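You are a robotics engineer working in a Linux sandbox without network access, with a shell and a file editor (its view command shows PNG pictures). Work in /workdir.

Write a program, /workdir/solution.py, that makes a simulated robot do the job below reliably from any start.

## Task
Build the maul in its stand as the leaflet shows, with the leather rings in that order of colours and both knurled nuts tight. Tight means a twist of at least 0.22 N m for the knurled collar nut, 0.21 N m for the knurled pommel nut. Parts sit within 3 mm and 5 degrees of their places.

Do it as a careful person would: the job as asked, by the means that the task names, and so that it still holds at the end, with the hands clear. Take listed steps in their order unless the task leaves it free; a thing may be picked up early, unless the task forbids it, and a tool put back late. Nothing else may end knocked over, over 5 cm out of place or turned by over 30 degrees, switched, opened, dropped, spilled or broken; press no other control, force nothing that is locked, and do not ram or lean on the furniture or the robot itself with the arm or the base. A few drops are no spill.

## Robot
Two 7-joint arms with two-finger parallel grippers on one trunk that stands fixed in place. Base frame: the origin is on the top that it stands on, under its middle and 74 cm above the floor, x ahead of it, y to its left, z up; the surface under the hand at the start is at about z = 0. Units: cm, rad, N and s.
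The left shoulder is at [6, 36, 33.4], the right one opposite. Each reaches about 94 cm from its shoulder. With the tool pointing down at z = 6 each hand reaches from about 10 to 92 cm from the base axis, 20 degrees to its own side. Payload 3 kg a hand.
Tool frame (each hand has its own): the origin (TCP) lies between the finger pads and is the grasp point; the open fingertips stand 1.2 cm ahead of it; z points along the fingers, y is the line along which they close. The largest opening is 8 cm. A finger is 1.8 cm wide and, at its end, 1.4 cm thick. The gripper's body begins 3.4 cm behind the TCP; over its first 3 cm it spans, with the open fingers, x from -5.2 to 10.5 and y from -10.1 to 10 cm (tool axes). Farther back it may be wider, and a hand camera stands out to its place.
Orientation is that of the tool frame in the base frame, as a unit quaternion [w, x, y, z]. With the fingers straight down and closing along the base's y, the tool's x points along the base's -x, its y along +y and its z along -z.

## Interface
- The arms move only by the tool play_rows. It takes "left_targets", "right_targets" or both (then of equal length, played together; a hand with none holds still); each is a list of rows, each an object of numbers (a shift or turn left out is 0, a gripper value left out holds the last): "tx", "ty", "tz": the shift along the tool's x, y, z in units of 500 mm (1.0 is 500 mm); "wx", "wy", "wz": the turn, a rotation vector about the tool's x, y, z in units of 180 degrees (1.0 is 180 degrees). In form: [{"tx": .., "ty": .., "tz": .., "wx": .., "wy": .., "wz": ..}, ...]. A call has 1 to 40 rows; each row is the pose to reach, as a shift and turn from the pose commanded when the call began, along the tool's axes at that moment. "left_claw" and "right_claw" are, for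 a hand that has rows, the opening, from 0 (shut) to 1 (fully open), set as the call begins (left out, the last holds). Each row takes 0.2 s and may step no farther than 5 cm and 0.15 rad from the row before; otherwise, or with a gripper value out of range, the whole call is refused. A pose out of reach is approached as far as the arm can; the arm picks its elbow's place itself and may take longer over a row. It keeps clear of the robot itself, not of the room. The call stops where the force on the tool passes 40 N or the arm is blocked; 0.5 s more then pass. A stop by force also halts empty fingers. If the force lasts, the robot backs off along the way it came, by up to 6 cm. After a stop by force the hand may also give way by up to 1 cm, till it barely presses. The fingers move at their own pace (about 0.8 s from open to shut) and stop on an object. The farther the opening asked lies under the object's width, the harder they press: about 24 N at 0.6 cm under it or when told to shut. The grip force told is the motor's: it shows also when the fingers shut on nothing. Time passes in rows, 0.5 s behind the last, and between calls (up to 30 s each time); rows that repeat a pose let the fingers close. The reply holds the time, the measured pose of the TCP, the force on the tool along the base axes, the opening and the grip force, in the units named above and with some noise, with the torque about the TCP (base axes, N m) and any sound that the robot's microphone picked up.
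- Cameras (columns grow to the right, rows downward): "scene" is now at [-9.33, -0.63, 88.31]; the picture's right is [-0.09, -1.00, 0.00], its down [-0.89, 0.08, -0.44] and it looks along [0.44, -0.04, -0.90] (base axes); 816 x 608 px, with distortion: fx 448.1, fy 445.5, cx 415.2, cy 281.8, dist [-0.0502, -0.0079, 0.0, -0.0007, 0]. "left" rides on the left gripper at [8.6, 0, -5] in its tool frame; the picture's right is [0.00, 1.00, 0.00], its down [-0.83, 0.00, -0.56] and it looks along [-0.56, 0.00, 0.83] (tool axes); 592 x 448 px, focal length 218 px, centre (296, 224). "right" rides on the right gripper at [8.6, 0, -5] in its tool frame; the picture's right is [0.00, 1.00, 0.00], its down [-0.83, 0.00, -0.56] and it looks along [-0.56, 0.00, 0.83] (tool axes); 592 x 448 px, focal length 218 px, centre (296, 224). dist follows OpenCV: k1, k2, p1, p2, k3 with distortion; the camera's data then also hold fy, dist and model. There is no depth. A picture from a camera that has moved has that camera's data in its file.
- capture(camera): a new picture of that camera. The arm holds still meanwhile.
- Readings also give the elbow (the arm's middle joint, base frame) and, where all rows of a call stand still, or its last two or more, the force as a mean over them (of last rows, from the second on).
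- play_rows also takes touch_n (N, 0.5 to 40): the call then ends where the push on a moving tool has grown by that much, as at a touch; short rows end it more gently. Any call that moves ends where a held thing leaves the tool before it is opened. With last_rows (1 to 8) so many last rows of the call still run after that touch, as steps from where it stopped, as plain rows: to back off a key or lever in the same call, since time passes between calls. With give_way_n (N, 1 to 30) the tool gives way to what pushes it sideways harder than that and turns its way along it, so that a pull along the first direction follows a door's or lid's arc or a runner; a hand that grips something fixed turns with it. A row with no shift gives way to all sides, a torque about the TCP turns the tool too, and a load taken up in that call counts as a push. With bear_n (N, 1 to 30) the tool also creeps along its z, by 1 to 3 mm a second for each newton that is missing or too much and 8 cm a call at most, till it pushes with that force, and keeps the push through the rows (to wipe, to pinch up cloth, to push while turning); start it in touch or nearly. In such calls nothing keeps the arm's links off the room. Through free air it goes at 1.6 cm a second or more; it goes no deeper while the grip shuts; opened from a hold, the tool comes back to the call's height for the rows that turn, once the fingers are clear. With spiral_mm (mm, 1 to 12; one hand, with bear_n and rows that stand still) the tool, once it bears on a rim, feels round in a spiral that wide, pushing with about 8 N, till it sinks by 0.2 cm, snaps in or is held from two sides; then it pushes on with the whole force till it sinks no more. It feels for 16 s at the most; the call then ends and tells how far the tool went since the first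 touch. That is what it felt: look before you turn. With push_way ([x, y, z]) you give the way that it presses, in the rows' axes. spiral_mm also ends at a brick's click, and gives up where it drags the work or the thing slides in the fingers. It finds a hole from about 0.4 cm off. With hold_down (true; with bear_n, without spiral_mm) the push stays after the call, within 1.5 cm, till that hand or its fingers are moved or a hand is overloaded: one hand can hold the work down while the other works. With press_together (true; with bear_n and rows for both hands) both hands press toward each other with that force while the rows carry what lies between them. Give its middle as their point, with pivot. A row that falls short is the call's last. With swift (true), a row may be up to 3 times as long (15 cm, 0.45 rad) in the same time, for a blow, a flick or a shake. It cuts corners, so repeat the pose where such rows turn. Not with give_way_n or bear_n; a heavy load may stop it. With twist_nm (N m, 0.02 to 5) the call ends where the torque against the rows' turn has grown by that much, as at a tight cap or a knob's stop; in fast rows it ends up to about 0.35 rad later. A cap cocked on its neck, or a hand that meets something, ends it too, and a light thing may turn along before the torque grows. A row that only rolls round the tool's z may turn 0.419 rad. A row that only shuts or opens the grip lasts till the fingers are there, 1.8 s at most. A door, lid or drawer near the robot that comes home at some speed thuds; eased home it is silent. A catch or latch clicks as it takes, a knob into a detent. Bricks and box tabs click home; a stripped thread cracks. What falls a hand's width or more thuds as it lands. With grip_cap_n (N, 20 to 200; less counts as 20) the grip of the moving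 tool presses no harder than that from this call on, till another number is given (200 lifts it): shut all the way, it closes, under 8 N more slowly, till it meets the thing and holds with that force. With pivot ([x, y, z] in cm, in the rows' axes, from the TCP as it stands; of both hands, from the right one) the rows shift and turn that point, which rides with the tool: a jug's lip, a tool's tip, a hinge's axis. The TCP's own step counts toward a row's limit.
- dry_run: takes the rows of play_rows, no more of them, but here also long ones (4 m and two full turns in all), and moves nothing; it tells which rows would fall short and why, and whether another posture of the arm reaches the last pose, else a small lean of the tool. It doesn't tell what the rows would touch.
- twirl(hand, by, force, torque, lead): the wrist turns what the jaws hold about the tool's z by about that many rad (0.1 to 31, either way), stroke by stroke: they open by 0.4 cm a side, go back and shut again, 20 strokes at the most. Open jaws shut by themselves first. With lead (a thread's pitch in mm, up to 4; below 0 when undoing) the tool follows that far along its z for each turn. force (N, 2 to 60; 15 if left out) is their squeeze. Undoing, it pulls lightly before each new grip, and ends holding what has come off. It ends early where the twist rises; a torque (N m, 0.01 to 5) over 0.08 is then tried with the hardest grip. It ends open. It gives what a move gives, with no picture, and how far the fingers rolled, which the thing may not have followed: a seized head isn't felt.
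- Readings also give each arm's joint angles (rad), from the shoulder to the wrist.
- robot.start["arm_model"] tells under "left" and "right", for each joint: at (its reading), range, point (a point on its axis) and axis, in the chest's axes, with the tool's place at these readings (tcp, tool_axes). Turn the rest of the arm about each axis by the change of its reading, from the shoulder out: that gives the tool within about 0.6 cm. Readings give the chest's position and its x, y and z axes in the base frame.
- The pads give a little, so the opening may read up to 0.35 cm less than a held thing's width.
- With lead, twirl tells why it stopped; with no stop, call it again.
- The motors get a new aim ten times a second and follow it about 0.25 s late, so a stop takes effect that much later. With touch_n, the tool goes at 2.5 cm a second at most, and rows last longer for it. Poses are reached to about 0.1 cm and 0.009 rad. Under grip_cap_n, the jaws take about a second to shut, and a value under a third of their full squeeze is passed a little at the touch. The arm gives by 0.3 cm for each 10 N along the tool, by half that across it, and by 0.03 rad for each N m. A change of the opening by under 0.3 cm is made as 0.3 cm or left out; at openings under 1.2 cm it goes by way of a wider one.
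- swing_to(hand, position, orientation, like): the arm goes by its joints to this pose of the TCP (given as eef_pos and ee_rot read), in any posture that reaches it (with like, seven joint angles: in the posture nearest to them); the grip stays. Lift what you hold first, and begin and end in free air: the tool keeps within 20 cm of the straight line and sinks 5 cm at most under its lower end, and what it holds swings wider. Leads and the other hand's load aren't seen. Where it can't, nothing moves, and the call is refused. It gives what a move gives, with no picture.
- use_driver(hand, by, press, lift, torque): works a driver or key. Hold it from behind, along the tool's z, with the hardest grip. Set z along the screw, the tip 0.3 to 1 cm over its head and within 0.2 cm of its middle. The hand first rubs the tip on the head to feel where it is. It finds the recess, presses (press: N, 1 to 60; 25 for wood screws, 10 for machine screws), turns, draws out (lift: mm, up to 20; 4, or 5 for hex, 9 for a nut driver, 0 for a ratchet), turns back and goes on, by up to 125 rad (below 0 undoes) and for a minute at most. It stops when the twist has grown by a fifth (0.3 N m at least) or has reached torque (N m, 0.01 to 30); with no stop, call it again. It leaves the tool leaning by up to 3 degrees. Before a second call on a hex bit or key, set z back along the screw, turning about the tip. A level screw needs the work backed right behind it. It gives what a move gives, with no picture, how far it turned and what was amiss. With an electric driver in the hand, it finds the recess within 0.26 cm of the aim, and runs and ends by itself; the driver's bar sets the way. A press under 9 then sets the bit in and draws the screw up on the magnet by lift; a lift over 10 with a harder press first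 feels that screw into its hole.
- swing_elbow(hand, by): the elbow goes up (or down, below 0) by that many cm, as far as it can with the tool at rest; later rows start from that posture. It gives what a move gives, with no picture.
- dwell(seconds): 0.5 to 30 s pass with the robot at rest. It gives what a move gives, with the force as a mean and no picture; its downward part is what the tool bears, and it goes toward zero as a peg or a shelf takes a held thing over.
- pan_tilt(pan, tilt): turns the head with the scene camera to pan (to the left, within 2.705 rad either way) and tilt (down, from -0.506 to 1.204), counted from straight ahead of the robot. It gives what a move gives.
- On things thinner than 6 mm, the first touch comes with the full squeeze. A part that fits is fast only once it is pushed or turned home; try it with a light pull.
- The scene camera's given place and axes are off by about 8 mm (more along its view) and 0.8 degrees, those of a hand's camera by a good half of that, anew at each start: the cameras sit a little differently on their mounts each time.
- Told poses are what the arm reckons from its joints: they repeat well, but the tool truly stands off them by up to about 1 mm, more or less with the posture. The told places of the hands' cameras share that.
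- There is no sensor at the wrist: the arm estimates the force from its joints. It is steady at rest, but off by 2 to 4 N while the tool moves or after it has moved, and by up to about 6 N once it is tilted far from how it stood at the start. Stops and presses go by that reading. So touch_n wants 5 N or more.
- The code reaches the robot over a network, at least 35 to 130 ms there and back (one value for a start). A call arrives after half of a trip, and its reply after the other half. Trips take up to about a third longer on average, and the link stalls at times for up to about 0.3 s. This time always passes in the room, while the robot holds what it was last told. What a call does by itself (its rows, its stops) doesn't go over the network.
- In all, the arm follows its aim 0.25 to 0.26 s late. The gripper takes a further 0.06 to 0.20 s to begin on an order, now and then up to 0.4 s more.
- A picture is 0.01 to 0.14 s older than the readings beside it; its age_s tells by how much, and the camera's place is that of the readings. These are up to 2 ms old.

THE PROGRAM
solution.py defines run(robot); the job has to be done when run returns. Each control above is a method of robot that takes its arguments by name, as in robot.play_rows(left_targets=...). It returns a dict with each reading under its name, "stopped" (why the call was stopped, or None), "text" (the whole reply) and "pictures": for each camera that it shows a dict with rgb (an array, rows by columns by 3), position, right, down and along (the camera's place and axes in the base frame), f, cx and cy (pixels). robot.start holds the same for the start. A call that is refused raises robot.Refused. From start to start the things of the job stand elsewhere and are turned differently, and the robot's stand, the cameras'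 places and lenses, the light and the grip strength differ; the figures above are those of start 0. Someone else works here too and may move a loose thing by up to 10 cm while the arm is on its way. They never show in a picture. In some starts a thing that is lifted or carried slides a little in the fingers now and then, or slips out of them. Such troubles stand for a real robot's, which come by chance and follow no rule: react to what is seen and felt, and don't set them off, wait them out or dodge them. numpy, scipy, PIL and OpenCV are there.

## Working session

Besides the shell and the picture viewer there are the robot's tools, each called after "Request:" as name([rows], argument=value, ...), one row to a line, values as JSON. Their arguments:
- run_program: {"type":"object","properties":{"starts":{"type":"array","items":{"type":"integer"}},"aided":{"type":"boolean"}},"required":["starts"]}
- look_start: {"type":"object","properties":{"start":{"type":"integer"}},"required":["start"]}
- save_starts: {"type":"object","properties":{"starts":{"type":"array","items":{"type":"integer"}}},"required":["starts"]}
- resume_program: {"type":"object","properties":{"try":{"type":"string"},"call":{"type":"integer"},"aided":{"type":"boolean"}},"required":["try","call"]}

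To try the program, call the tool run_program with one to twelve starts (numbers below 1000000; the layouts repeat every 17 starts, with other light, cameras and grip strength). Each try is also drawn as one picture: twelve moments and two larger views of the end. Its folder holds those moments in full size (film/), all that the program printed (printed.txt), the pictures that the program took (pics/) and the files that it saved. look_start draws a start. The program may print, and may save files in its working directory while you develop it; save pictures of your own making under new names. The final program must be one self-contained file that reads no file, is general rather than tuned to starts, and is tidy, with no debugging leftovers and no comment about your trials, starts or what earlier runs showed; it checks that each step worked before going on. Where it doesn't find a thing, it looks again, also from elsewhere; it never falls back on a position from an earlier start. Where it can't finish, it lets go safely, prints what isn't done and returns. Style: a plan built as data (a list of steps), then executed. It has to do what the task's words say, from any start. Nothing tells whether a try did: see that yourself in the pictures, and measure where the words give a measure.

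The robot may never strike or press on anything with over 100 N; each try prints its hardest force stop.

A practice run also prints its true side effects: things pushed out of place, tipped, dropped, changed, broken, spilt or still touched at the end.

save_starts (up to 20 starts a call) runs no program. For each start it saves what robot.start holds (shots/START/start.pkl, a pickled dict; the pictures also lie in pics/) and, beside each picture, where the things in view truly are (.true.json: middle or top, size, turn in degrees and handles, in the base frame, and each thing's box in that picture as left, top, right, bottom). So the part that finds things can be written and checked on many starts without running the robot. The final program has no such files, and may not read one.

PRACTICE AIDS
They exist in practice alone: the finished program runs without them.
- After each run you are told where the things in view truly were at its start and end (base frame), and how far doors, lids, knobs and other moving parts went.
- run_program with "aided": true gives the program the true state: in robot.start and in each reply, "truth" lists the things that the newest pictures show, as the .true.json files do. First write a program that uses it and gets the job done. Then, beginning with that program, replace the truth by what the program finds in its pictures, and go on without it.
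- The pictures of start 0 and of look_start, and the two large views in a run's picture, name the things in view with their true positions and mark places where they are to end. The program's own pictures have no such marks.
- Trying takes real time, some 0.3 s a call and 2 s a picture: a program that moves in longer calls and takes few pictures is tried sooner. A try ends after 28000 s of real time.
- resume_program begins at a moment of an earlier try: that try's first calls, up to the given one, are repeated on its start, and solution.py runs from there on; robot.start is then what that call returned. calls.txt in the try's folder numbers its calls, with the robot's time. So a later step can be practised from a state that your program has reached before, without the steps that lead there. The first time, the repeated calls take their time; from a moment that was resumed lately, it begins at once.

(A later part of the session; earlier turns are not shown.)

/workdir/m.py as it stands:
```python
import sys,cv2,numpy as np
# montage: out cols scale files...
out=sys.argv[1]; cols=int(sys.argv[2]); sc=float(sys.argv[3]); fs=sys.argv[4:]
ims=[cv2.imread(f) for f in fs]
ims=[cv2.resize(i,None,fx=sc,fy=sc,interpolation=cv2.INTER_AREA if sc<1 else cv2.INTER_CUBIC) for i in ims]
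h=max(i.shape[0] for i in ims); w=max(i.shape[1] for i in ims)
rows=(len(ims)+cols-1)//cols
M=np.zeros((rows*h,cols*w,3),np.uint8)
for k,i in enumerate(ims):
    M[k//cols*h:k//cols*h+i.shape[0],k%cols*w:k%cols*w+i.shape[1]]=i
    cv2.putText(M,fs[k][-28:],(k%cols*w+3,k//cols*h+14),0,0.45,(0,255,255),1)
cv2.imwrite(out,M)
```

View /workdir/v/a.png

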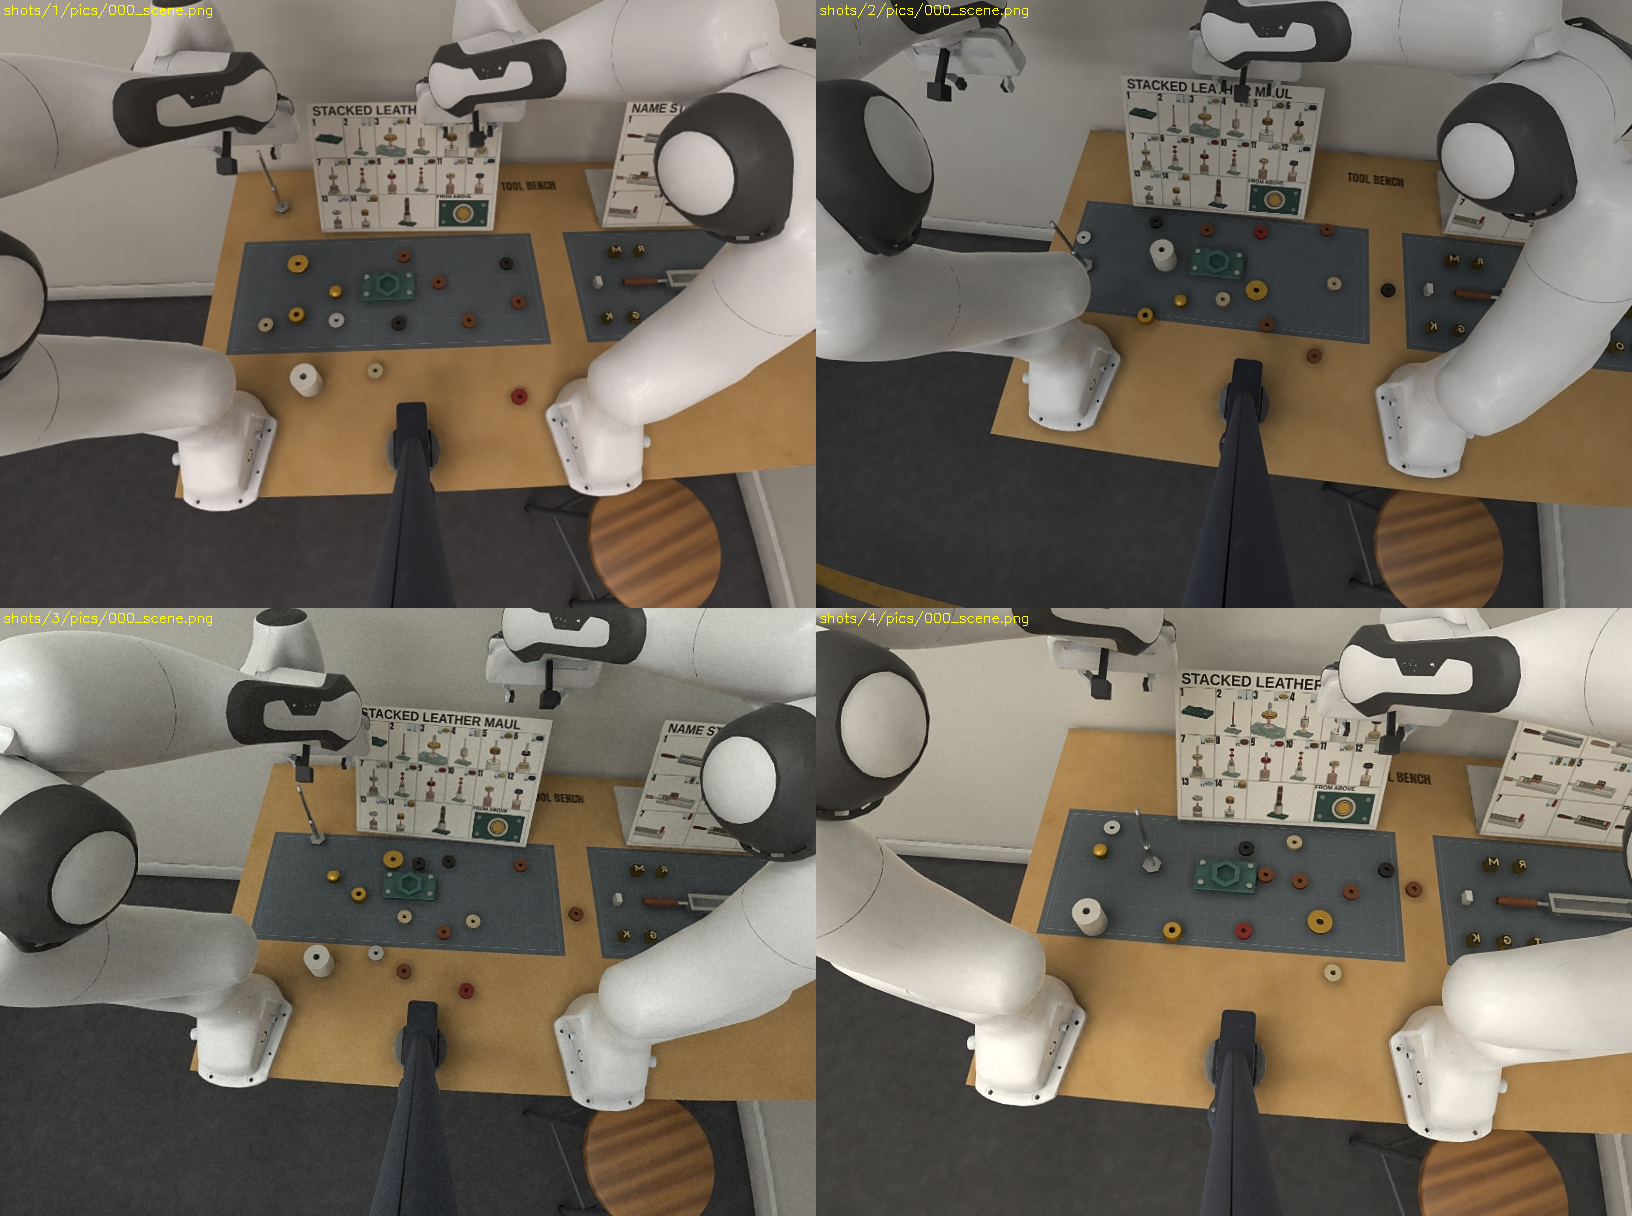

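View /workdir/v/b.png

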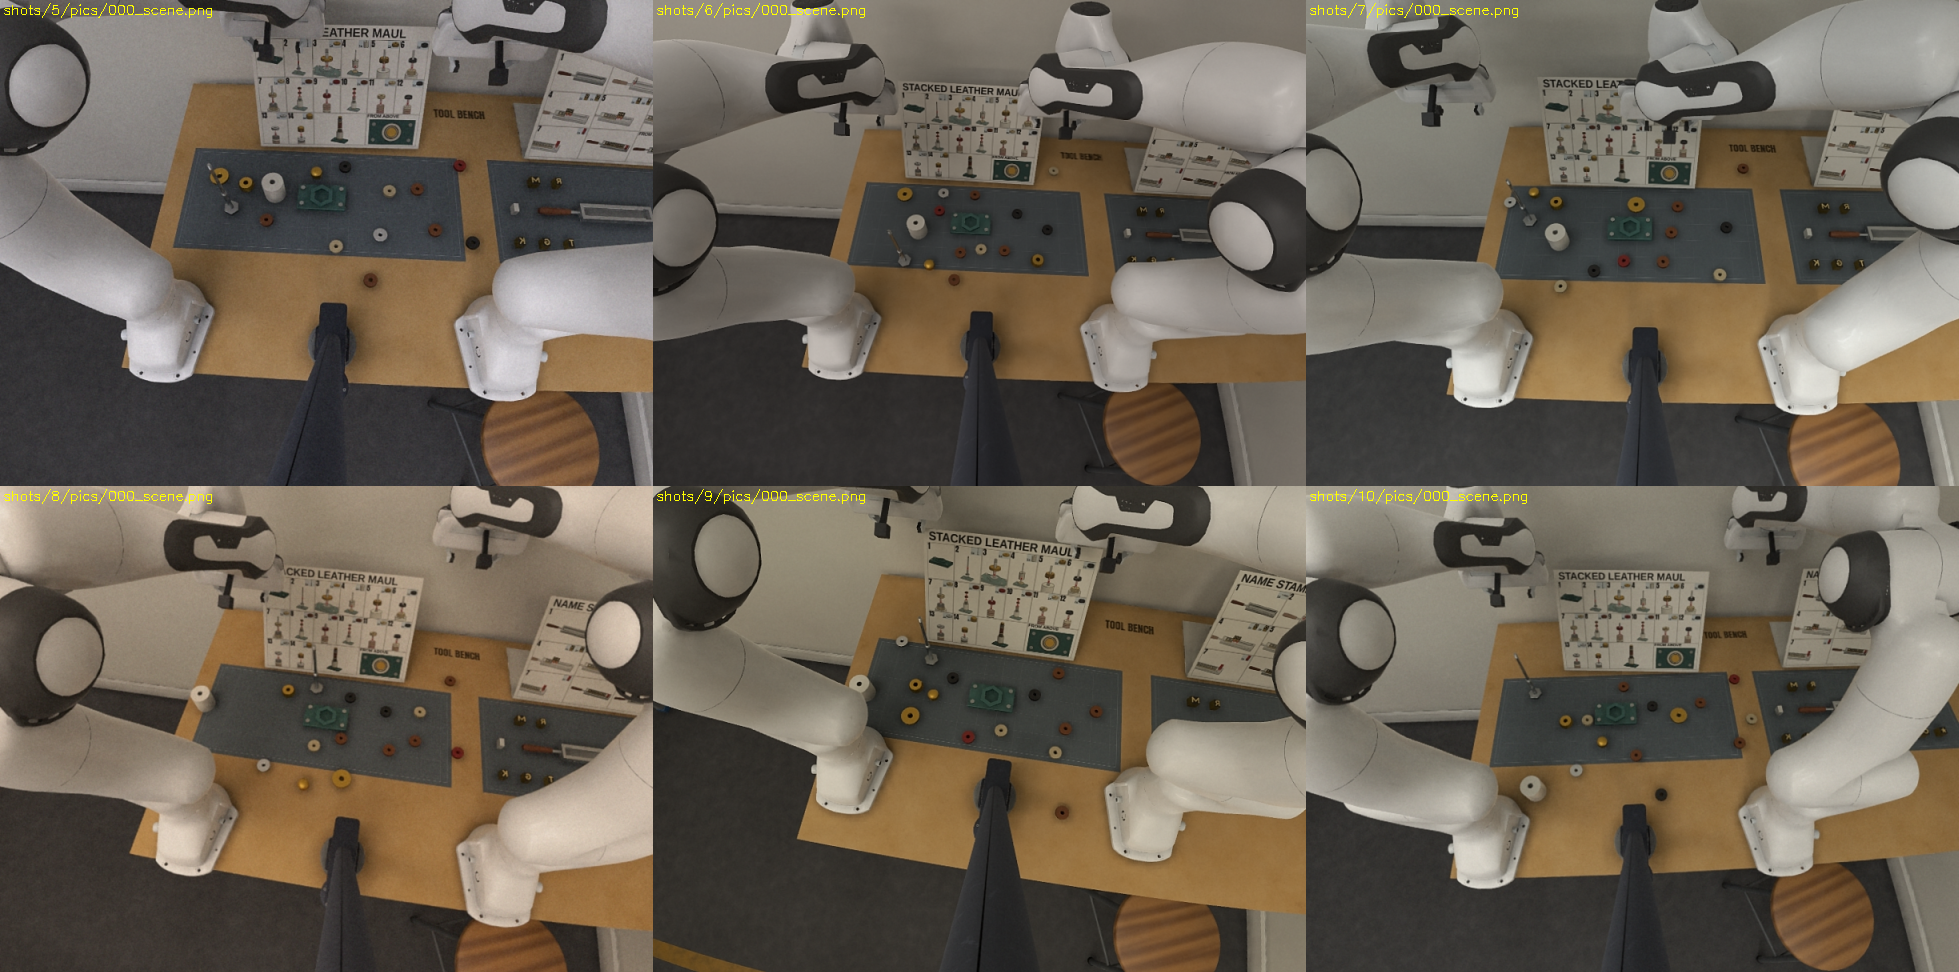

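View /workdir/v/c.png

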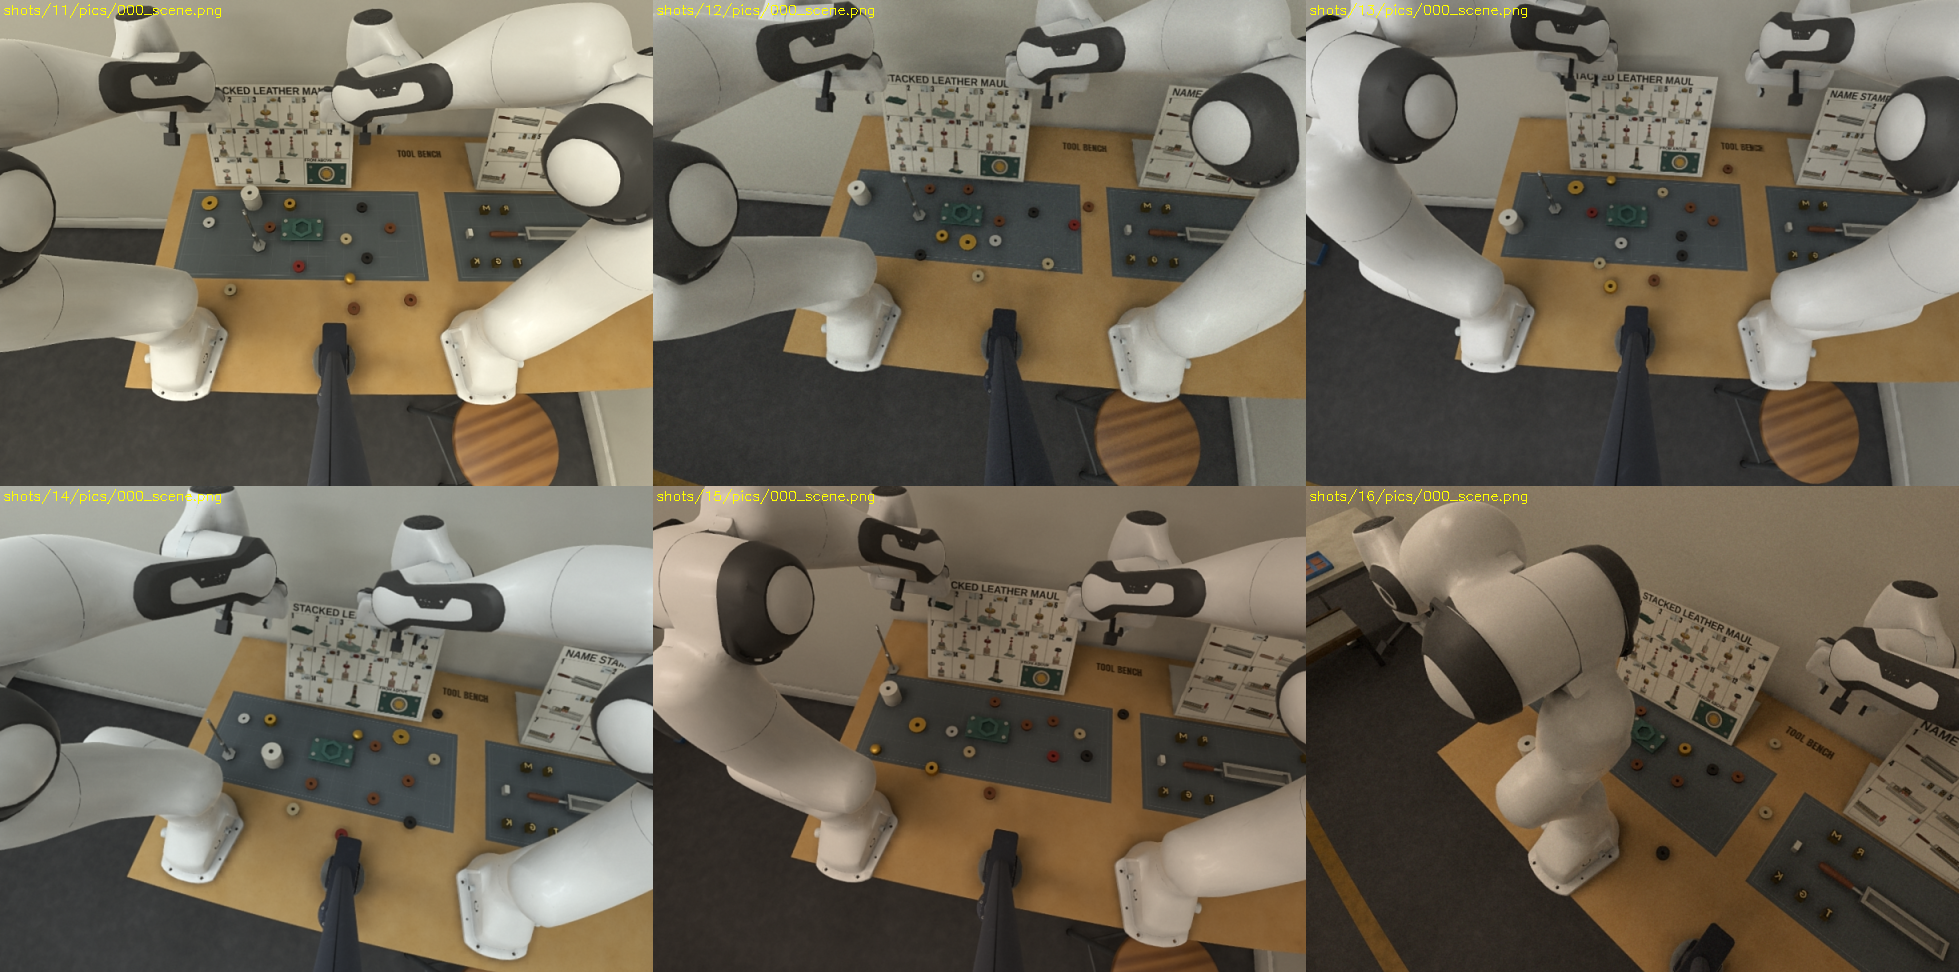

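Request:
look_start(start=16)

```text
clock: 0.0
left_eef_pos: [6.85, 77.97, 34.16]
left_ee_rot: [0.0, 0.0, 1.0, 0.0]
left_force: [0.0, 0.0, 0.0]
left_moment: [0.0, 0.0, 0.0]
left_width: 8.0
left_grip_force: 0.0
left_joint angles: [-1.525, -0.396, -0.023, 2.459, -0.01, 1.079, -1.541]
left_elbow: [5.6, 31.39, 65.7]
right_eef_pos: [57.49, 6.22, 27.44]
right_ee_rot: [0.0, 0.0, 1.0, 0.0]
right_force: [0.0, 0.0, 0.0]
right_moment: [0.0, 0.0, 0.0]
right_width: 8.0
right_grip_force: 0.1
right_joint angles: [0.618, 0.408, 0.08, 1.66, -0.037, 1.075, 0.709]
right_elbow: [22.01, -23.78, 59.1]
chest position: [0.0, -0.01, 33.41]
chest axes: [[1.0, 0.0004, 0.0], [-0.0004, 1.0, 0.0], [0.0, 0.0, 1.0]]
head pan, tilt: [0.716, 0.93]
pictures: runs/002_start16/pics/000_scene.png, runs/002_start16/pics/000_right.png, runs/002_start16/pics/000_left.png
```

```bash
cd /workdir; cat > lib0.py <<'E'
import numpy as np, cv2
from scipy.spatial.transform import Rotation as Rot
def q2R(q): return Rot.from_quat([q[1],q[2],q[3],q[0]]).as_matrix()
def R2q(R):
    x,y,z,w=Rot.from_matrix(R).as_quat(); return [float(w),float(x),float(y),float(z)]
def Rz(a): return Rot.from_rotvec([0,0,a]).as_matrix()
def Ry(a): return Rot.from_rotvec([0,a,0]).as_matrix()
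DOWN=np.diag([-1.,1,-1])
class B:
    def __init__(s,robot):
        s.r=robot; s.st=robot.start
    def pose(s,h): return np.array(s.st[h+'_eef_pos']),q2R(s.st[h+'_ee_rot'])
    def rows(s,h,p,R,step=4.0,rstep=0.13,n=None):
        p0,R0=s.pose(h)
        d=R0.T@(np.array(p,float)-p0); w=Rot.from_matrix(R0.T@R).as_rotvec()
        n=n or int(max(1,np.ceil(np.linalg.norm(d)/step),np.ceil(np.linalg.norm(w)/rstep)))
        return [dict(zip(('tx','ty','tz','wx','wy','wz'),map(float,[*(d*k/n/50),*(w*k/n/np.pi)]))) for k in range(1,n+1)]
    def move(s,h,p,R,claw=None,step=4.0,n=None,**kw):
        a={h+'_targets':s.rows(h,p,R,step,n=n)}
        if claw is not None:a[h+'_claw']=claw
        s.st=s.r.play_rows(**a,**kw)
        print(h,np.round(p,2),'->',s.st[h+'_eef_pos'],s.st['stopped'],s.st[h+'_force'],s.st[h+'_width'],list(s.st['pictures']))
        return s.st
E
cat lib0.py > solution.py; cat >> solution.py <<'E'
def run(robot):
    b=B(robot)
    print([m for m in dir(robot) if not m.startswith('_')])
    T={t['name']:t for t in robot.start['truth']} if isinstance(robot.start['truth'],list) else None
    print(robot.start['truth'])
    L=np.array(T['maul leaflet']['centre'])
    b.move('right',[35,-40,35],DOWN)
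    b.move('left',[50,20,36],DOWN)
    print(b.st['text'])
    for dy in (10,-2,-12):
      for z in (30,20):
        b.move('left',[L[0]-22+ (z-20)*0.4,L[1]+dy,z],Ry(-0.5)@DOWN)
        r=robot.capture(camera='left')
    print(r['text'], r.keys())
    r=robot.dry_run(left_targets=b.rows('left',[30,0,10],Ry(-1.5)@DOWN))
    print(r)
    b.move('left',[40,0,10],DOWN)
    r=robot.capture(camera='left')
    r=robot.capture(camera='scene')
E
```

```text
(no output)
```

Request:
run_program(starts=[1], aided=true)

```text
start 1: the program ran to its end; ended at 15 s after 18 calls; force stops 0; side effects: none; picture: runs/003_start1/film.png
truly, at the start (base frame, cm): maul core middle [59.9, 31.3, 10.2], turned -16.0 degrees; wide brass washer middle [42.9, 25.7, 0.4], turned 9.0 degrees; nylon head middle [14.1, 20.8, 3.0], turned 160.0 degrees; black leather ring middle [26.9, 2.3, 0.5], turned 98.0 degrees; cream leather ring middle [27.4, 31.3, 0.5], turned -12.0 degrees; brown leather ring middle [31.0, -24.6, 0.5], turned 38.0 degrees; brown leather ring middle [26.9, -13.1, 0.5], turned 7.0 degrees; red leather ring middle [9.8, -21.8, 0.5], turned 72.0 degrees; brown leather ring middle [44.0, 0.7, 0.5], turned -72.0 degrees; brown leather ring middle [36.7, -7.0, 0.5], turned 100.0 degrees; cream leather ring middle [16.4, 7.3, 0.5], turned 80.0 degrees; black leather ring middle [41.2, -23.3, 0.5], turned 101.0 degrees; butt plate middle [28.1, 15.9, 0.4], turned 44.0 degrees; knurled collar nut middle [29.4, 24.6, 0.8], turned 118.0 degrees; knurled pommel nut middle [34.8, 16.3, 1.1], turned -174.0 degrees; maul leaflet middle [61.0, -0.6, 13.3], turned -92.0 degrees
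truly, at the end (base frame, cm): maul core middle [59.9, 31.3, 10.2], turned -16.0 degrees; wide brass washer middle [42.9, 25.7, 0.4], turned 9.0 degrees; nylon head middle [14.1, 20.8, 3.0], turned 160.0 degrees; black leather ring middle [26.9, 2.3, 0.5], turned 98.0 degrees; cream leather ring middle [27.4, 31.3, 0.5], turned -12.0 degrees; brown leather ring middle [31.0, -24.6, 0.5], turned 38.0 degrees; brown leather ring middle [26.9, -13.1, 0.5], turned 7.0 degrees; red leather ring middle [9.8, -21.8, 0.5], turned 72.0 degrees; brown leather ring middle [44.0, 0.7, 0.5], turned -72.0 degrees; brown leather ring middle [36.7, -7.0, 0.5], turned 100.0 degrees; cream leather ring middle [16.4, 7.3, 0.5], turned 80.0 degrees; black leather ring middle [41.2, -23.3, 0.5], turned 101.0 degrees; butt plate middle [28.1, 15.9, 0.4], turned 44.0 degrees; knurled collar nut middle [29.4, 24.6, 0.8], turned 118.0 degrees; knurled pommel nut middle [34.8, 16.3, 1.1], turned -174.0 degrees; maul leaflet middle [61.0, -0.6, 13.3], turned -92.0 degrees
ould fall short': 'row 7, 8 (row 7: joint 5, 7 at its end (1 is at the shoulder); short by 2.2 cm and 0.122 rad; no clear posture reaches the last pose from here; it does with the tool turned by [-0.017, 0.0, -0.262] rad about the base axes)', 'truth': [{'name': 'maul core', 'centre': [59.9, 31.3, 10.2], 'size': [3.4, 3.9, 20.4], 'yaw': -16.0, 'tilt': 0, 'foot_top_z': [0.0, 20.4]}, {'name': 'wide brass washer', 'centre': [42.9, 25.7, 0.4], 'size': [4.8, 4.8, 0.8], 'yaw': 9.0, 'tilt': 0, 'foot_top_z': [0.0, 0.8]}, {'name': 'nylon head', 'centre': [14.1, 20.8, 3.0], 'size': [5.2, 5.2, 6.0], 'yaw': 160.0, 'tilt': 0, 'foot_top_z': [0.0, 6.0]}, {'name': 'black leather ring', 'centre': [26.9, 2.3, 0.5], 'size': [3.2, 3.2, 1.0], 'yaw':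 98.0, 'tilt': 0, 'foot_top_z': [0.0, 1.0]}, {'name': 'cream leather ring', 'centre': [27.4, 31.3, 0.5], 'size': [3.2, 3.2, 1.0], 'yaw': -12.0, 'tilt': 0, 'foot_top_z': [0.0, 1.0]}, {'name': 'brown leather ring', 'centre': [31.0, -24.6, 0.5], 'size': [3.2, 3.2, 1.0], 'yaw': 38.0, 'tilt': 0, 'foot_top_z': [0.0, 1.0]}, {'name': 'brown leather ring', 'centre': [26.9, -13.1, 0.5], 'size': [3.2, 3.2, 1.0], 'yaw': 7.0, 'tilt': 0, 'foot_top_z': [0.0, 1.0]}, {'name': 'red leather ring', 'centre': [9.8, -21.8, 0.5], 'size': [3.2, 3.2, 1.0], 'yaw': 72.0, 'tilt': 0, 'foot_top_z': [0.0, 1.0]}, {'name': 'brown leather ring', 'centre': [44.0, 0.7, 0.5], 'size': [3.2, 3.2, 1.0], 'yaw': -72.0, 'tilt': 0, 'foot_top_z': [0.0, 1.0]}, {'name': 'brown leather ring', 'centre': [36.7, -7.0, 0.5], 'size': [3.2, 3.2, 1.0], 'yaw': 100.0, 'tilt': 0, 'foot_top_z': [0.0, 1.0]}, {'name': 'cream leather ring', 'centre': [16.4, 7.3, 0.5], 'size': [3.2, 3.2, 1.0], 'yaw': 80.0, 'tilt': 0, 'foot_top_z': [0.0, 1.0]}, {'name': 'black leather ring', 'centre': [41.2, -23.3, 0.5], 'size': [3.2, 3.2, 1.0], 'yaw': 101.0, 'tilt': 0, 'foot_top_z': [0.0, 1.0]}, {'name': 'butt plate', 'centre': [28.1, 15.9, 0.4], 'size': [3.4, 3.4, 0.8], 'yaw': 44.0, 'tilt': 0, 'foot_top_z': [0.0, 0.8]}, {'name': 'knurled collar nut', 'centre': [29.4, 24.6, 0.8], 'size': [3.8, 3.8, 1.6], 'yaw': 118.0, 'tilt': 0, 'foot_top_z': [0.0, 1.6]}, {'name': 'knurled pommel nut', 'centre': [34.8, 16.3, 1.1], 'size': [2.8, 2.8, 2.2], 'yaw': -174.0, 'tilt': 0, 'foot_top_z': [0.0, 2.2]}, {'name': 'maul leaflet', 'centre': [61.0, -0.6, 13.3], 'size': [42.0, 19.3, 26.5], 'yaw': -92.0, 'tilt': 0, 'foot_top_z': [0.0, 26.5]}], 'pictures': {}}
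left [40  0 10] -> [39.98, -0.04, 10.0] None [-1.7, -0.6, 1.9] 7.99 []
```

```bash
cd /workdir; ls -R runs/003_start1; cut -c1-600 runs/003_start1/printed.txt; cat runs/003_start1/calls.txt | cut -c1-200; python3 - <<'E'
import cv2,glob
for f in sorted(glob.glob('runs/003_start1/pics/*left.png')):
    i=cv2.imread(f); cv2.imwrite('v/'+f.split('/')[-1],i[::-1,::-1])
E
python3 m.py v/a.png 3 1.1 v/0*_left.png
```

```text
runs/003_start1:
calls.txt
film
film.png
pics
printed.txt
solution.py

runs/003_start1/film:
00_0s.png
01_0s.png
02_5s.png
03_5s.png
04_5s.png
05_12s.png
06_12s.png
07_15s.png
08_15s.png
09_15s.png
10_15s.png
11_15s.png

runs/003_start1/pics:
000_left.json
000_left.png
000_right.json
000_right.png
000_scene.json
000_scene.png
005_left.json
005_left.png
007_left.json
007_left.png
009_left.json
009_left.png
011_left.json
011_left.png
014_left.json
014_left.png
016_left.json
016_left.png
019_left.json
019_left.png
020_scene.json
020_scene.png
['Refused', 'start']
[{'name': 'maul core', 'centre': [59.9, 31.3, 10.2], 'size': [3.4, 3.9, 20.4], 'yaw': -16.0, 'tilt': 0, 'foot_top_z': [0.0, 20.4]}, {'name': 'wide brass washer', 'centre': [42.9, 25.7, 0.4], 'size': [4.8, 4.8, 0.8], 'yaw': 9.0, 'tilt': 0, 'foot_top_z': [0.0, 0.8]}, {'name': 'nylon head', 'centre': [14.1, 20.8, 3.0], 'size': [5.2, 5.2, 6.0], 'yaw': 160.0, 'tilt': 0, 'foot_top_z': [0.0, 6.0]}, {'name': 'black leather ring', 'centre': [26.9, 2.3, 0.5], 'size': [3.2, 3.2, 1.0], 'yaw': 98.0, 'tilt': 0, 'foot_top_z': [0.0, 1.0]}, {'name': 'cream leather ring', 'centre': [27.4, 31.3, 0.5], 'size': [3
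right [ 35 -40  35] -> [34.98, -39.98, 34.87] None [-1.0, -1.9, 0.7] 7.99 []
left [50 20 36] -> [49.99, 19.97, 35.99] None [0.0, 0.7, -0.4] 7.99 []
clock: 3.6
left_eef_pos: [49.99, 19.97, 35.99]
left_ee_rot: [-0.001, 0.0, 1.0, 0.002]
left_force: [0.0, 0.7, -0.4]
left_moment: [-0.17, 0.16, -0.05]
left_width: 7.99
left_grip_force: 0.1
left_joint angles: [0.161, -0.262, 0.178, 2.279, 0.049, 1.122, 0.309]
left_elbow: [5.4, 34.61, 66.02]
right_eef_pos: [35.0, -40.0, 34.95]
right_ee_rot: [0.0, 0.0, 1.0, 0.0]
right_force: [-0.5, -2.5, -0.4]
right_moment: [0.29, -0.01, -0.04]
right_width: 7.99
right_grip_force: 0.2
right_joint angles: [0.084, -0.874, -0.19, 2.758, -0.154, 1.253, 0.009]
right_elbow: [-12.79, -39.22, 59.9]
left joints allow a turn about the tool's z of: [4.014, -1.745]
chest position: [-0.0, 0.01, 33.4]
chest axes: [[1.0, 0.0, 0.0], [0.0, 1.0, 0.0], [0.0, 0.0, 1.0]]
head pan, tilt: [-0.031, 1.08]
left [43.   9.4 30. ] -> [42.95, 9.46, 30.05] None [-2.0, 0.7, 1.7] 7.99 []
left [39.   9.4 20. ] -> [39.03, 9.34, 20.0] None [-1.4, 1.6, 2.3] 7.99 []
left [43.  -2.6 30. ] -> [43.09, -2.66, 30.01] None [-1.7, 0.8, 1.0] 7.99 []
left [39.  -2.6 20. ] -> [38.97, -2.55, 19.99] None [-1.4, 1.3, 2.5] 7.99 []
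left [ 43.  -12.6  30. ] -> [43.01, -12.56, 30.02] None [0.4, 0.5, 1.8] 7.99 []
left [ 39.  -12.6  20. ] -> [39.03, -12.61, 19.96] None [-1.2, 2.3, 1.9] 7.99 []
taken dict_keys(['stopped', 'text', 'taken', 'truth', 'pictures'])
{'stopped': None, 'text': 'left hand would fall short: row 7, 8 (row 7: joint 5, 7 at its end (1 is at the shoulder); short by 2.2 cm and 0.122 rad; no clear posture reaches the last pose from here; it does with the tool turned by [-0.017, 0.0, -0.262] rad about the base axes)', 'left hand would fall short': 'row 7, 8 (row 7: joint 5, 7 at its end (1 is at the shoulder); short by 2.2 cm and 0.122 rad; no clear posture reaches the last pose from here; it does with the tool turned by [-0.017, 0.0, -0.262] rad about the base axes)', 'truth': [{'name': 'maul core', 'centre': [59.9, 31.3, 10.2], 's
left [40  0 10] -> [39.98, -0.04, 10.0] None [-1.7, -0.6, 1.9] 7.99 []
1 2.4 s play_rows
2 3.6 s play_rows
3 5.1 s play_rows
4 5.2 s capture
5 6.5 s play_rows
6 6.6 s capture
7 8.3 s play_rows
8 8.4 s capture
9 9.8 s play_rows
10 10.0 s capture
11 11.5 s play_rows
12 11.7 s capture
13 13.1 s play_rows
14 13.2 s capture
15 13.3 s dry_run
16 15.0 s play_rows
17 15.1 s capture
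18 15.3 s capture
```

View /workdir/v/a.png

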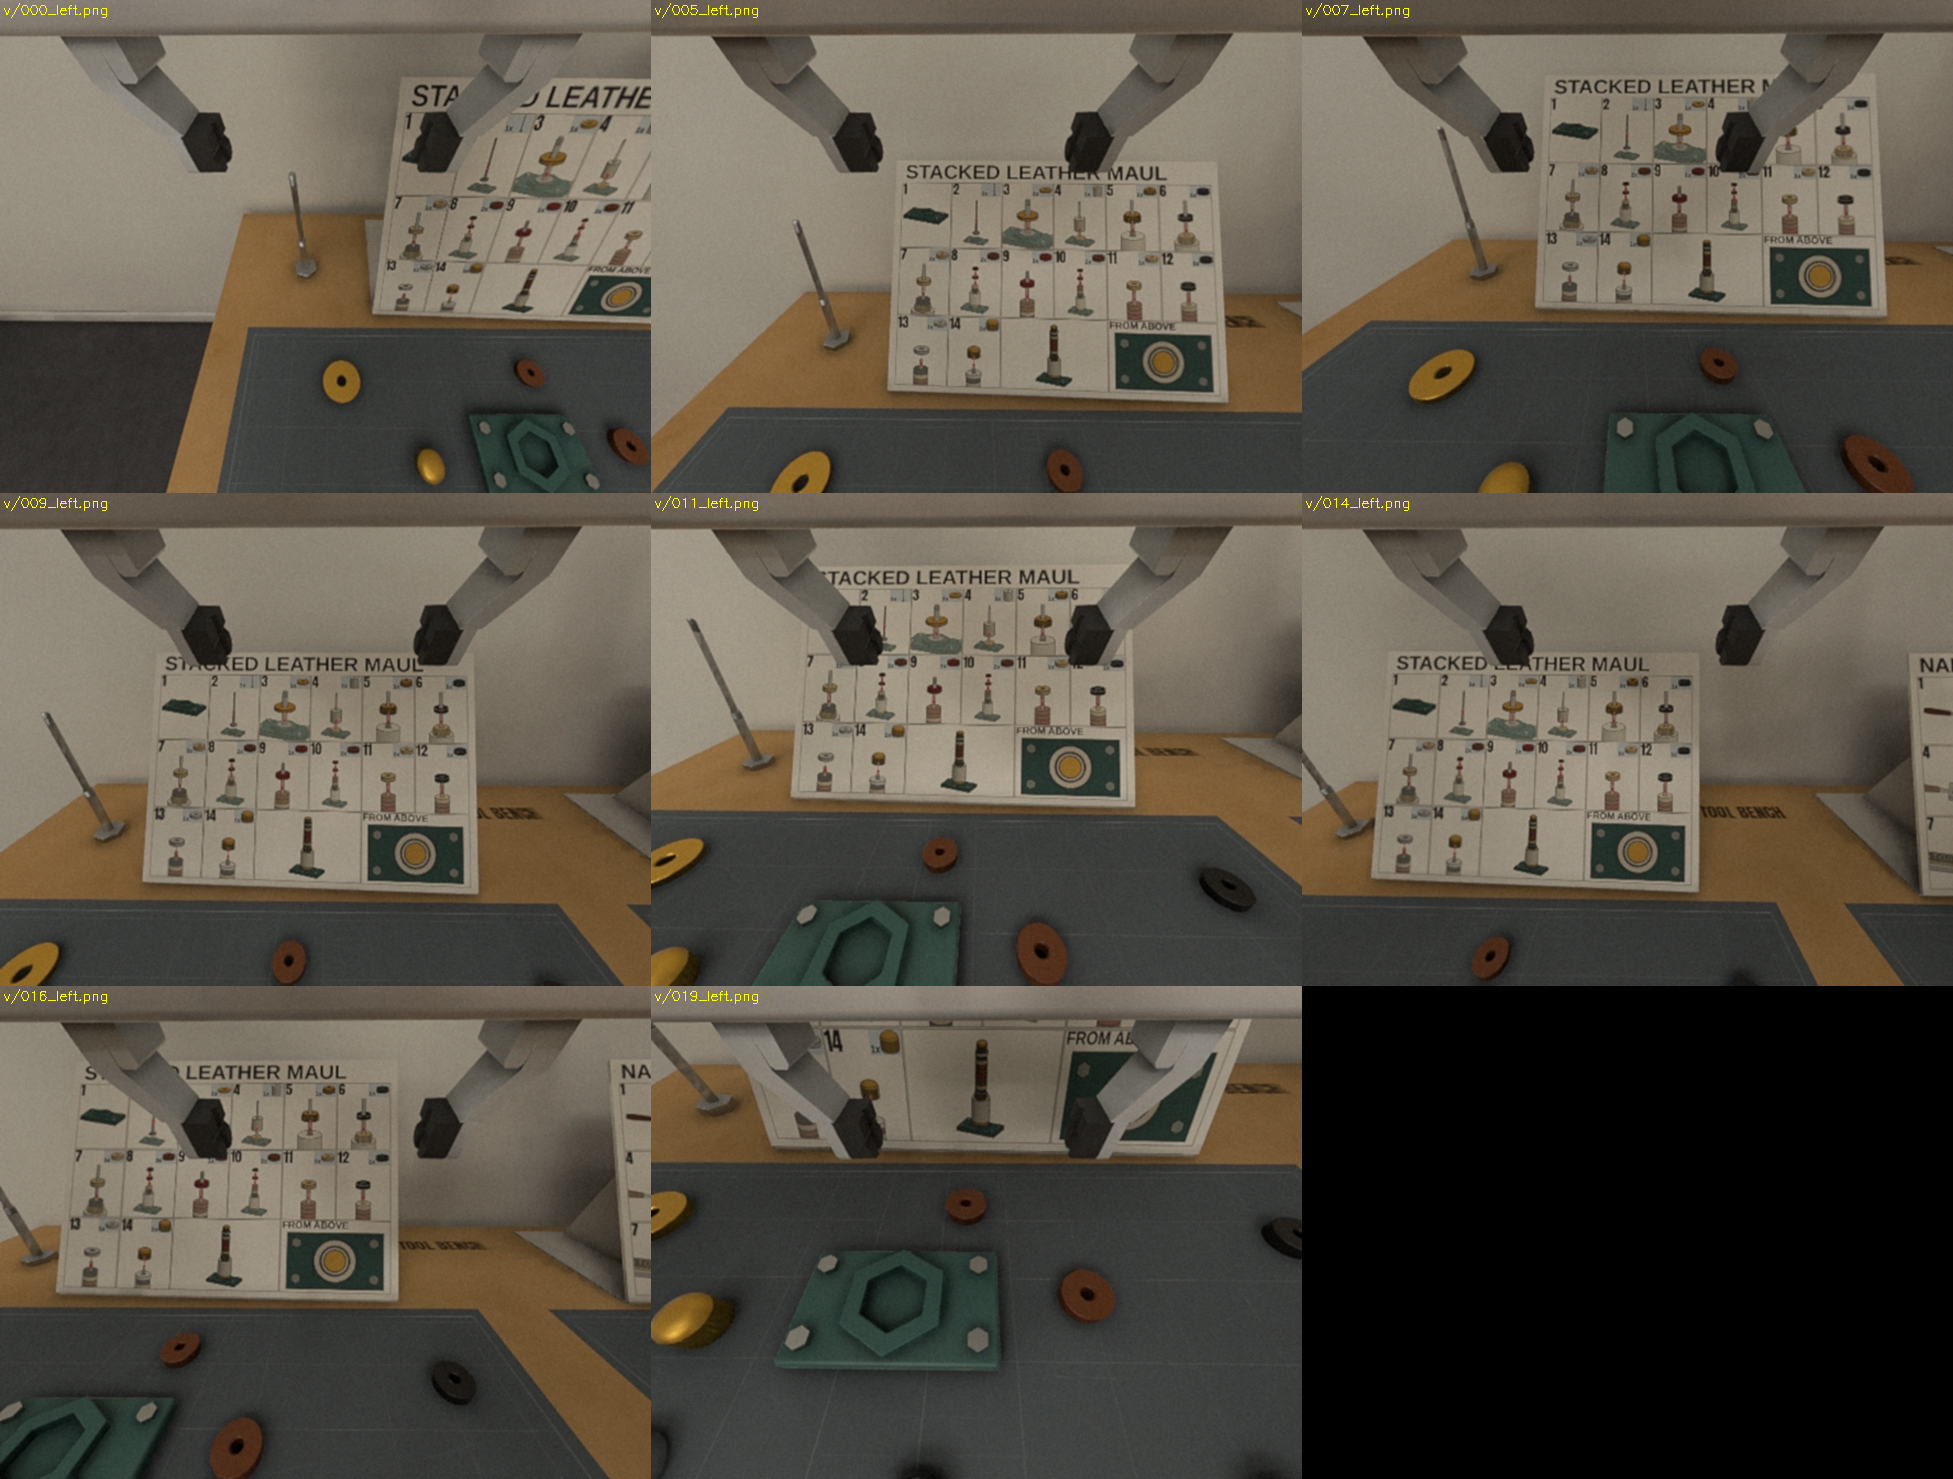

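```bash
cd /workdir; cat lib0.py > solution.py; cat >> solution.py <<'E'
def run(robot):
    b=B(robot)
    T={t['name']:t for t in robot.start['truth']}
    L=np.array(T['maul leaflet']['centre'])
    b.move('right',[35,-40,35],DOWN)
    b.move('left',[45,20,36],DOWN)
    for dy,z,x in ((10,27,52),(-8,27,52),(-8,18,49),(10,18,49),(10,11,46),(-4,11,46)):
        b.move('left',[x,L[1]+dy,z],Ry(-0.3)@DOWN)
        r=robot.capture(camera='left')
    b.move('left',[40,20,25],DOWN)
    for p,a in (([54,31.3,26],0.0),([53,31.3,20],0.4),([53,31.3,12],0.4),([53,31.3,6],0.3),([45,28,15],0),([33,24.6,7],0),([38,16.3,7],0),([40,2,8],0),([38,2,12],-0.5)):
        b.move('left',p,Ry(-a)@DOWN)
        r=robot.capture(camera='left')
E
```

```text
(no output)
```

Request:
run_program(starts=[1], aided=true)

```text
start 1: the program ran to its end; ended at 36 s after 33 calls; force stops 0; side effects: none; picture: runs/004_start1/film.png
truly, at the start (base frame, cm): maul core middle [59.9, 31.3, 10.2], turned -16.0 degrees; wide brass washer middle [42.9, 25.7, 0.4], turned 9.0 degrees; nylon head middle [14.1, 20.8, 3.0], turned 160.0 degrees; black leather ring middle [26.9, 2.3, 0.5], turned 98.0 degrees; cream leather ring middle [27.4, 31.3, 0.5], turned -12.0 degrees; brown leather ring middle [31.0, -24.6, 0.5], turned 38.0 degrees; brown leather ring middle [26.9, -13.1, 0.5], turned 7.0 degrees; red leather ring middle [9.8, -21.8, 0.5], turned 72.0 degrees; brown leather ring middle [44.0, 0.7, 0.5], turned -72.0 degrees; brown leather ring middle [36.7, -7.0, 0.5], turned 100.0 degrees; cream leather ring middle [16.4, 7.3, 0.5], turned 80.0 degrees; black leather ring middle [41.2, -23.3, 0.5], turned 101.0 degrees; butt plate middle [28.1, 15.9, 0.4],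 turned 44.0 degrees; knurled collar nut middle [29.4, 24.6, 0.8], turned 118.0 degrees; knurled pommel nut middle [34.8, 16.3, 1.1], turned -174.0 degrees; maul leaflet middle [61.0, -0.6, 13.3], turned -92.0 degrees
truly, at the end (base frame, cm): maul core middle [59.9, 31.3, 10.2], turned -16.0 degrees; wide brass washer middle [42.9, 25.7, 0.4], turned 9.0 degrees; nylon head middle [14.1, 20.8, 3.0], turned 160.0 degrees; black leather ring middle [26.9, 2.3, 0.5], turned 98.0 degrees; cream leather ring middle [27.4, 31.3, 0.5], turned -12.0 degrees; brown leather ring middle [31.0, -24.6, 0.5], turned 38.0 degrees; brown leather ring middle [26.9, -13.1, 0.5], turned 7.0 degrees; red leather ring middle [9.8, -21.8, 0.5], turned 72.0 degrees; brown leather ring middle [44.0, 0.7, 0.5], turned -72.0 degrees; brown leather ring middle [36.7, -7.0, 0.5], turned 100.0 degrees; cream leather ring middle [16.4, 7.3, 0.5], turned 80.0 degrees; black leather ring middle [41.2, -23.3, 0.5], turned 101.0 degrees; butt plate middle [28.1, 15.9, 0.4], turned 44.0 degrees; knurled collar nut middle [29.4, 24.6, 0.8], turned 118.0 degrees; knurled pommel nut middle [34.8, 16.3, 1.1], turned -174.0 degrees; maul leaflet middle [61.0, -0.6, 13.3], turned -92.0 degrees
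right [ 35 -40  35] -> [34.98, -39.98, 34.87] None [-1.0, -1.9, 0.7] 7.99 []
left [45 20 36] -> [44.93, 19.99, 36.01] None [-0.1, 1.0, -0.2] 7.99 []
left [52.   9.4 27. ] -> [52.04, 9.33, 27.02] None [-2.2, 0.3, 1.7] 7.99 []
left [52.  -8.6 27. ] -> [52.03, -8.49, 26.94] None [0.1, 0.8, 1.9] 7.99 []
left [49.  -8.6 18. ] -> [49.04, -8.65, 17.97] None [-1.1, 1.5, 2.0] 7.99 []
left [49.   9.4 18. ] -> [48.99, 9.44, 18.02] None [0.1, 0.2, 1.7] 7.99 []
left [46.   9.4 11. ] -> [46.03, 9.39, 10.95] None [-0.3, 2.1, 2.8] 7.99 []
left [46.  -4.6 11. ] -> [45.97, -4.51, 11.1] None [-1.5, 0.4, 1.2] 7.99 []
left [40 20 25] -> [39.96, 19.85, 24.91] None [-1.2, -0.7, 1.5] 7.99 []
left [54.  31.3 26. ] -> [53.86, 31.34, 26.11] None [-1.0, 0.3, 2.4] 7.99 []
left [53.  31.3 20. ] -> [53.02, 31.3, 20.05] None [-0.5, 0.1, 1.4] 7.99 []
left [53.  31.3 12. ] -> [53.05, 31.34, 11.91] None [-1.4, 0.7, 1.9] 7.99 []
left [53.  31.3  6. ] -> [52.99, 31.41, 6.05] None [-0.5, 1.6, 0.7] 7.99 []
left [45 28 15] -> [45.11, 27.95, 15.07] None [-1.3, 0.7, -0.5] 7.99 []
left [33.  24.6  7. ] -> [33.05, 24.63, 6.89] None [0.0, 0.5, 1.6] 7.99 []
left [38.  16.3  7. ] -> [37.95, 16.4, 7.01] None [-1.3, 0.7, 2.2] 7.99 []
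left [40  2  8] -> [40.01, 1.97, 7.95] None [-1.8, 0.5, 1.8] 7.99 []
left [38  2 12] -> [37.98, 2.08, 12.02] None [-1.3, -0.4, 0.2] 7.99 []
```

```bash
cd /workdir; rm v/0*; python3 - <<'E'
import cv2,glob
for f in sorted(glob.glob('runs/004_start1/pics/*left.png'))[1:]:
    i=cv2.imread(f); cv2.imwrite('v/'+f.split('/')[-1],i[::-1,::-1])
E
python3 m.py v/a.png 3 1.1 $(ls v/0*_left.png | head -6); python3 m.py v/b.png 3 1.1 $(ls v/0*_left.png | tail -9)
```

```text
(no output)
```

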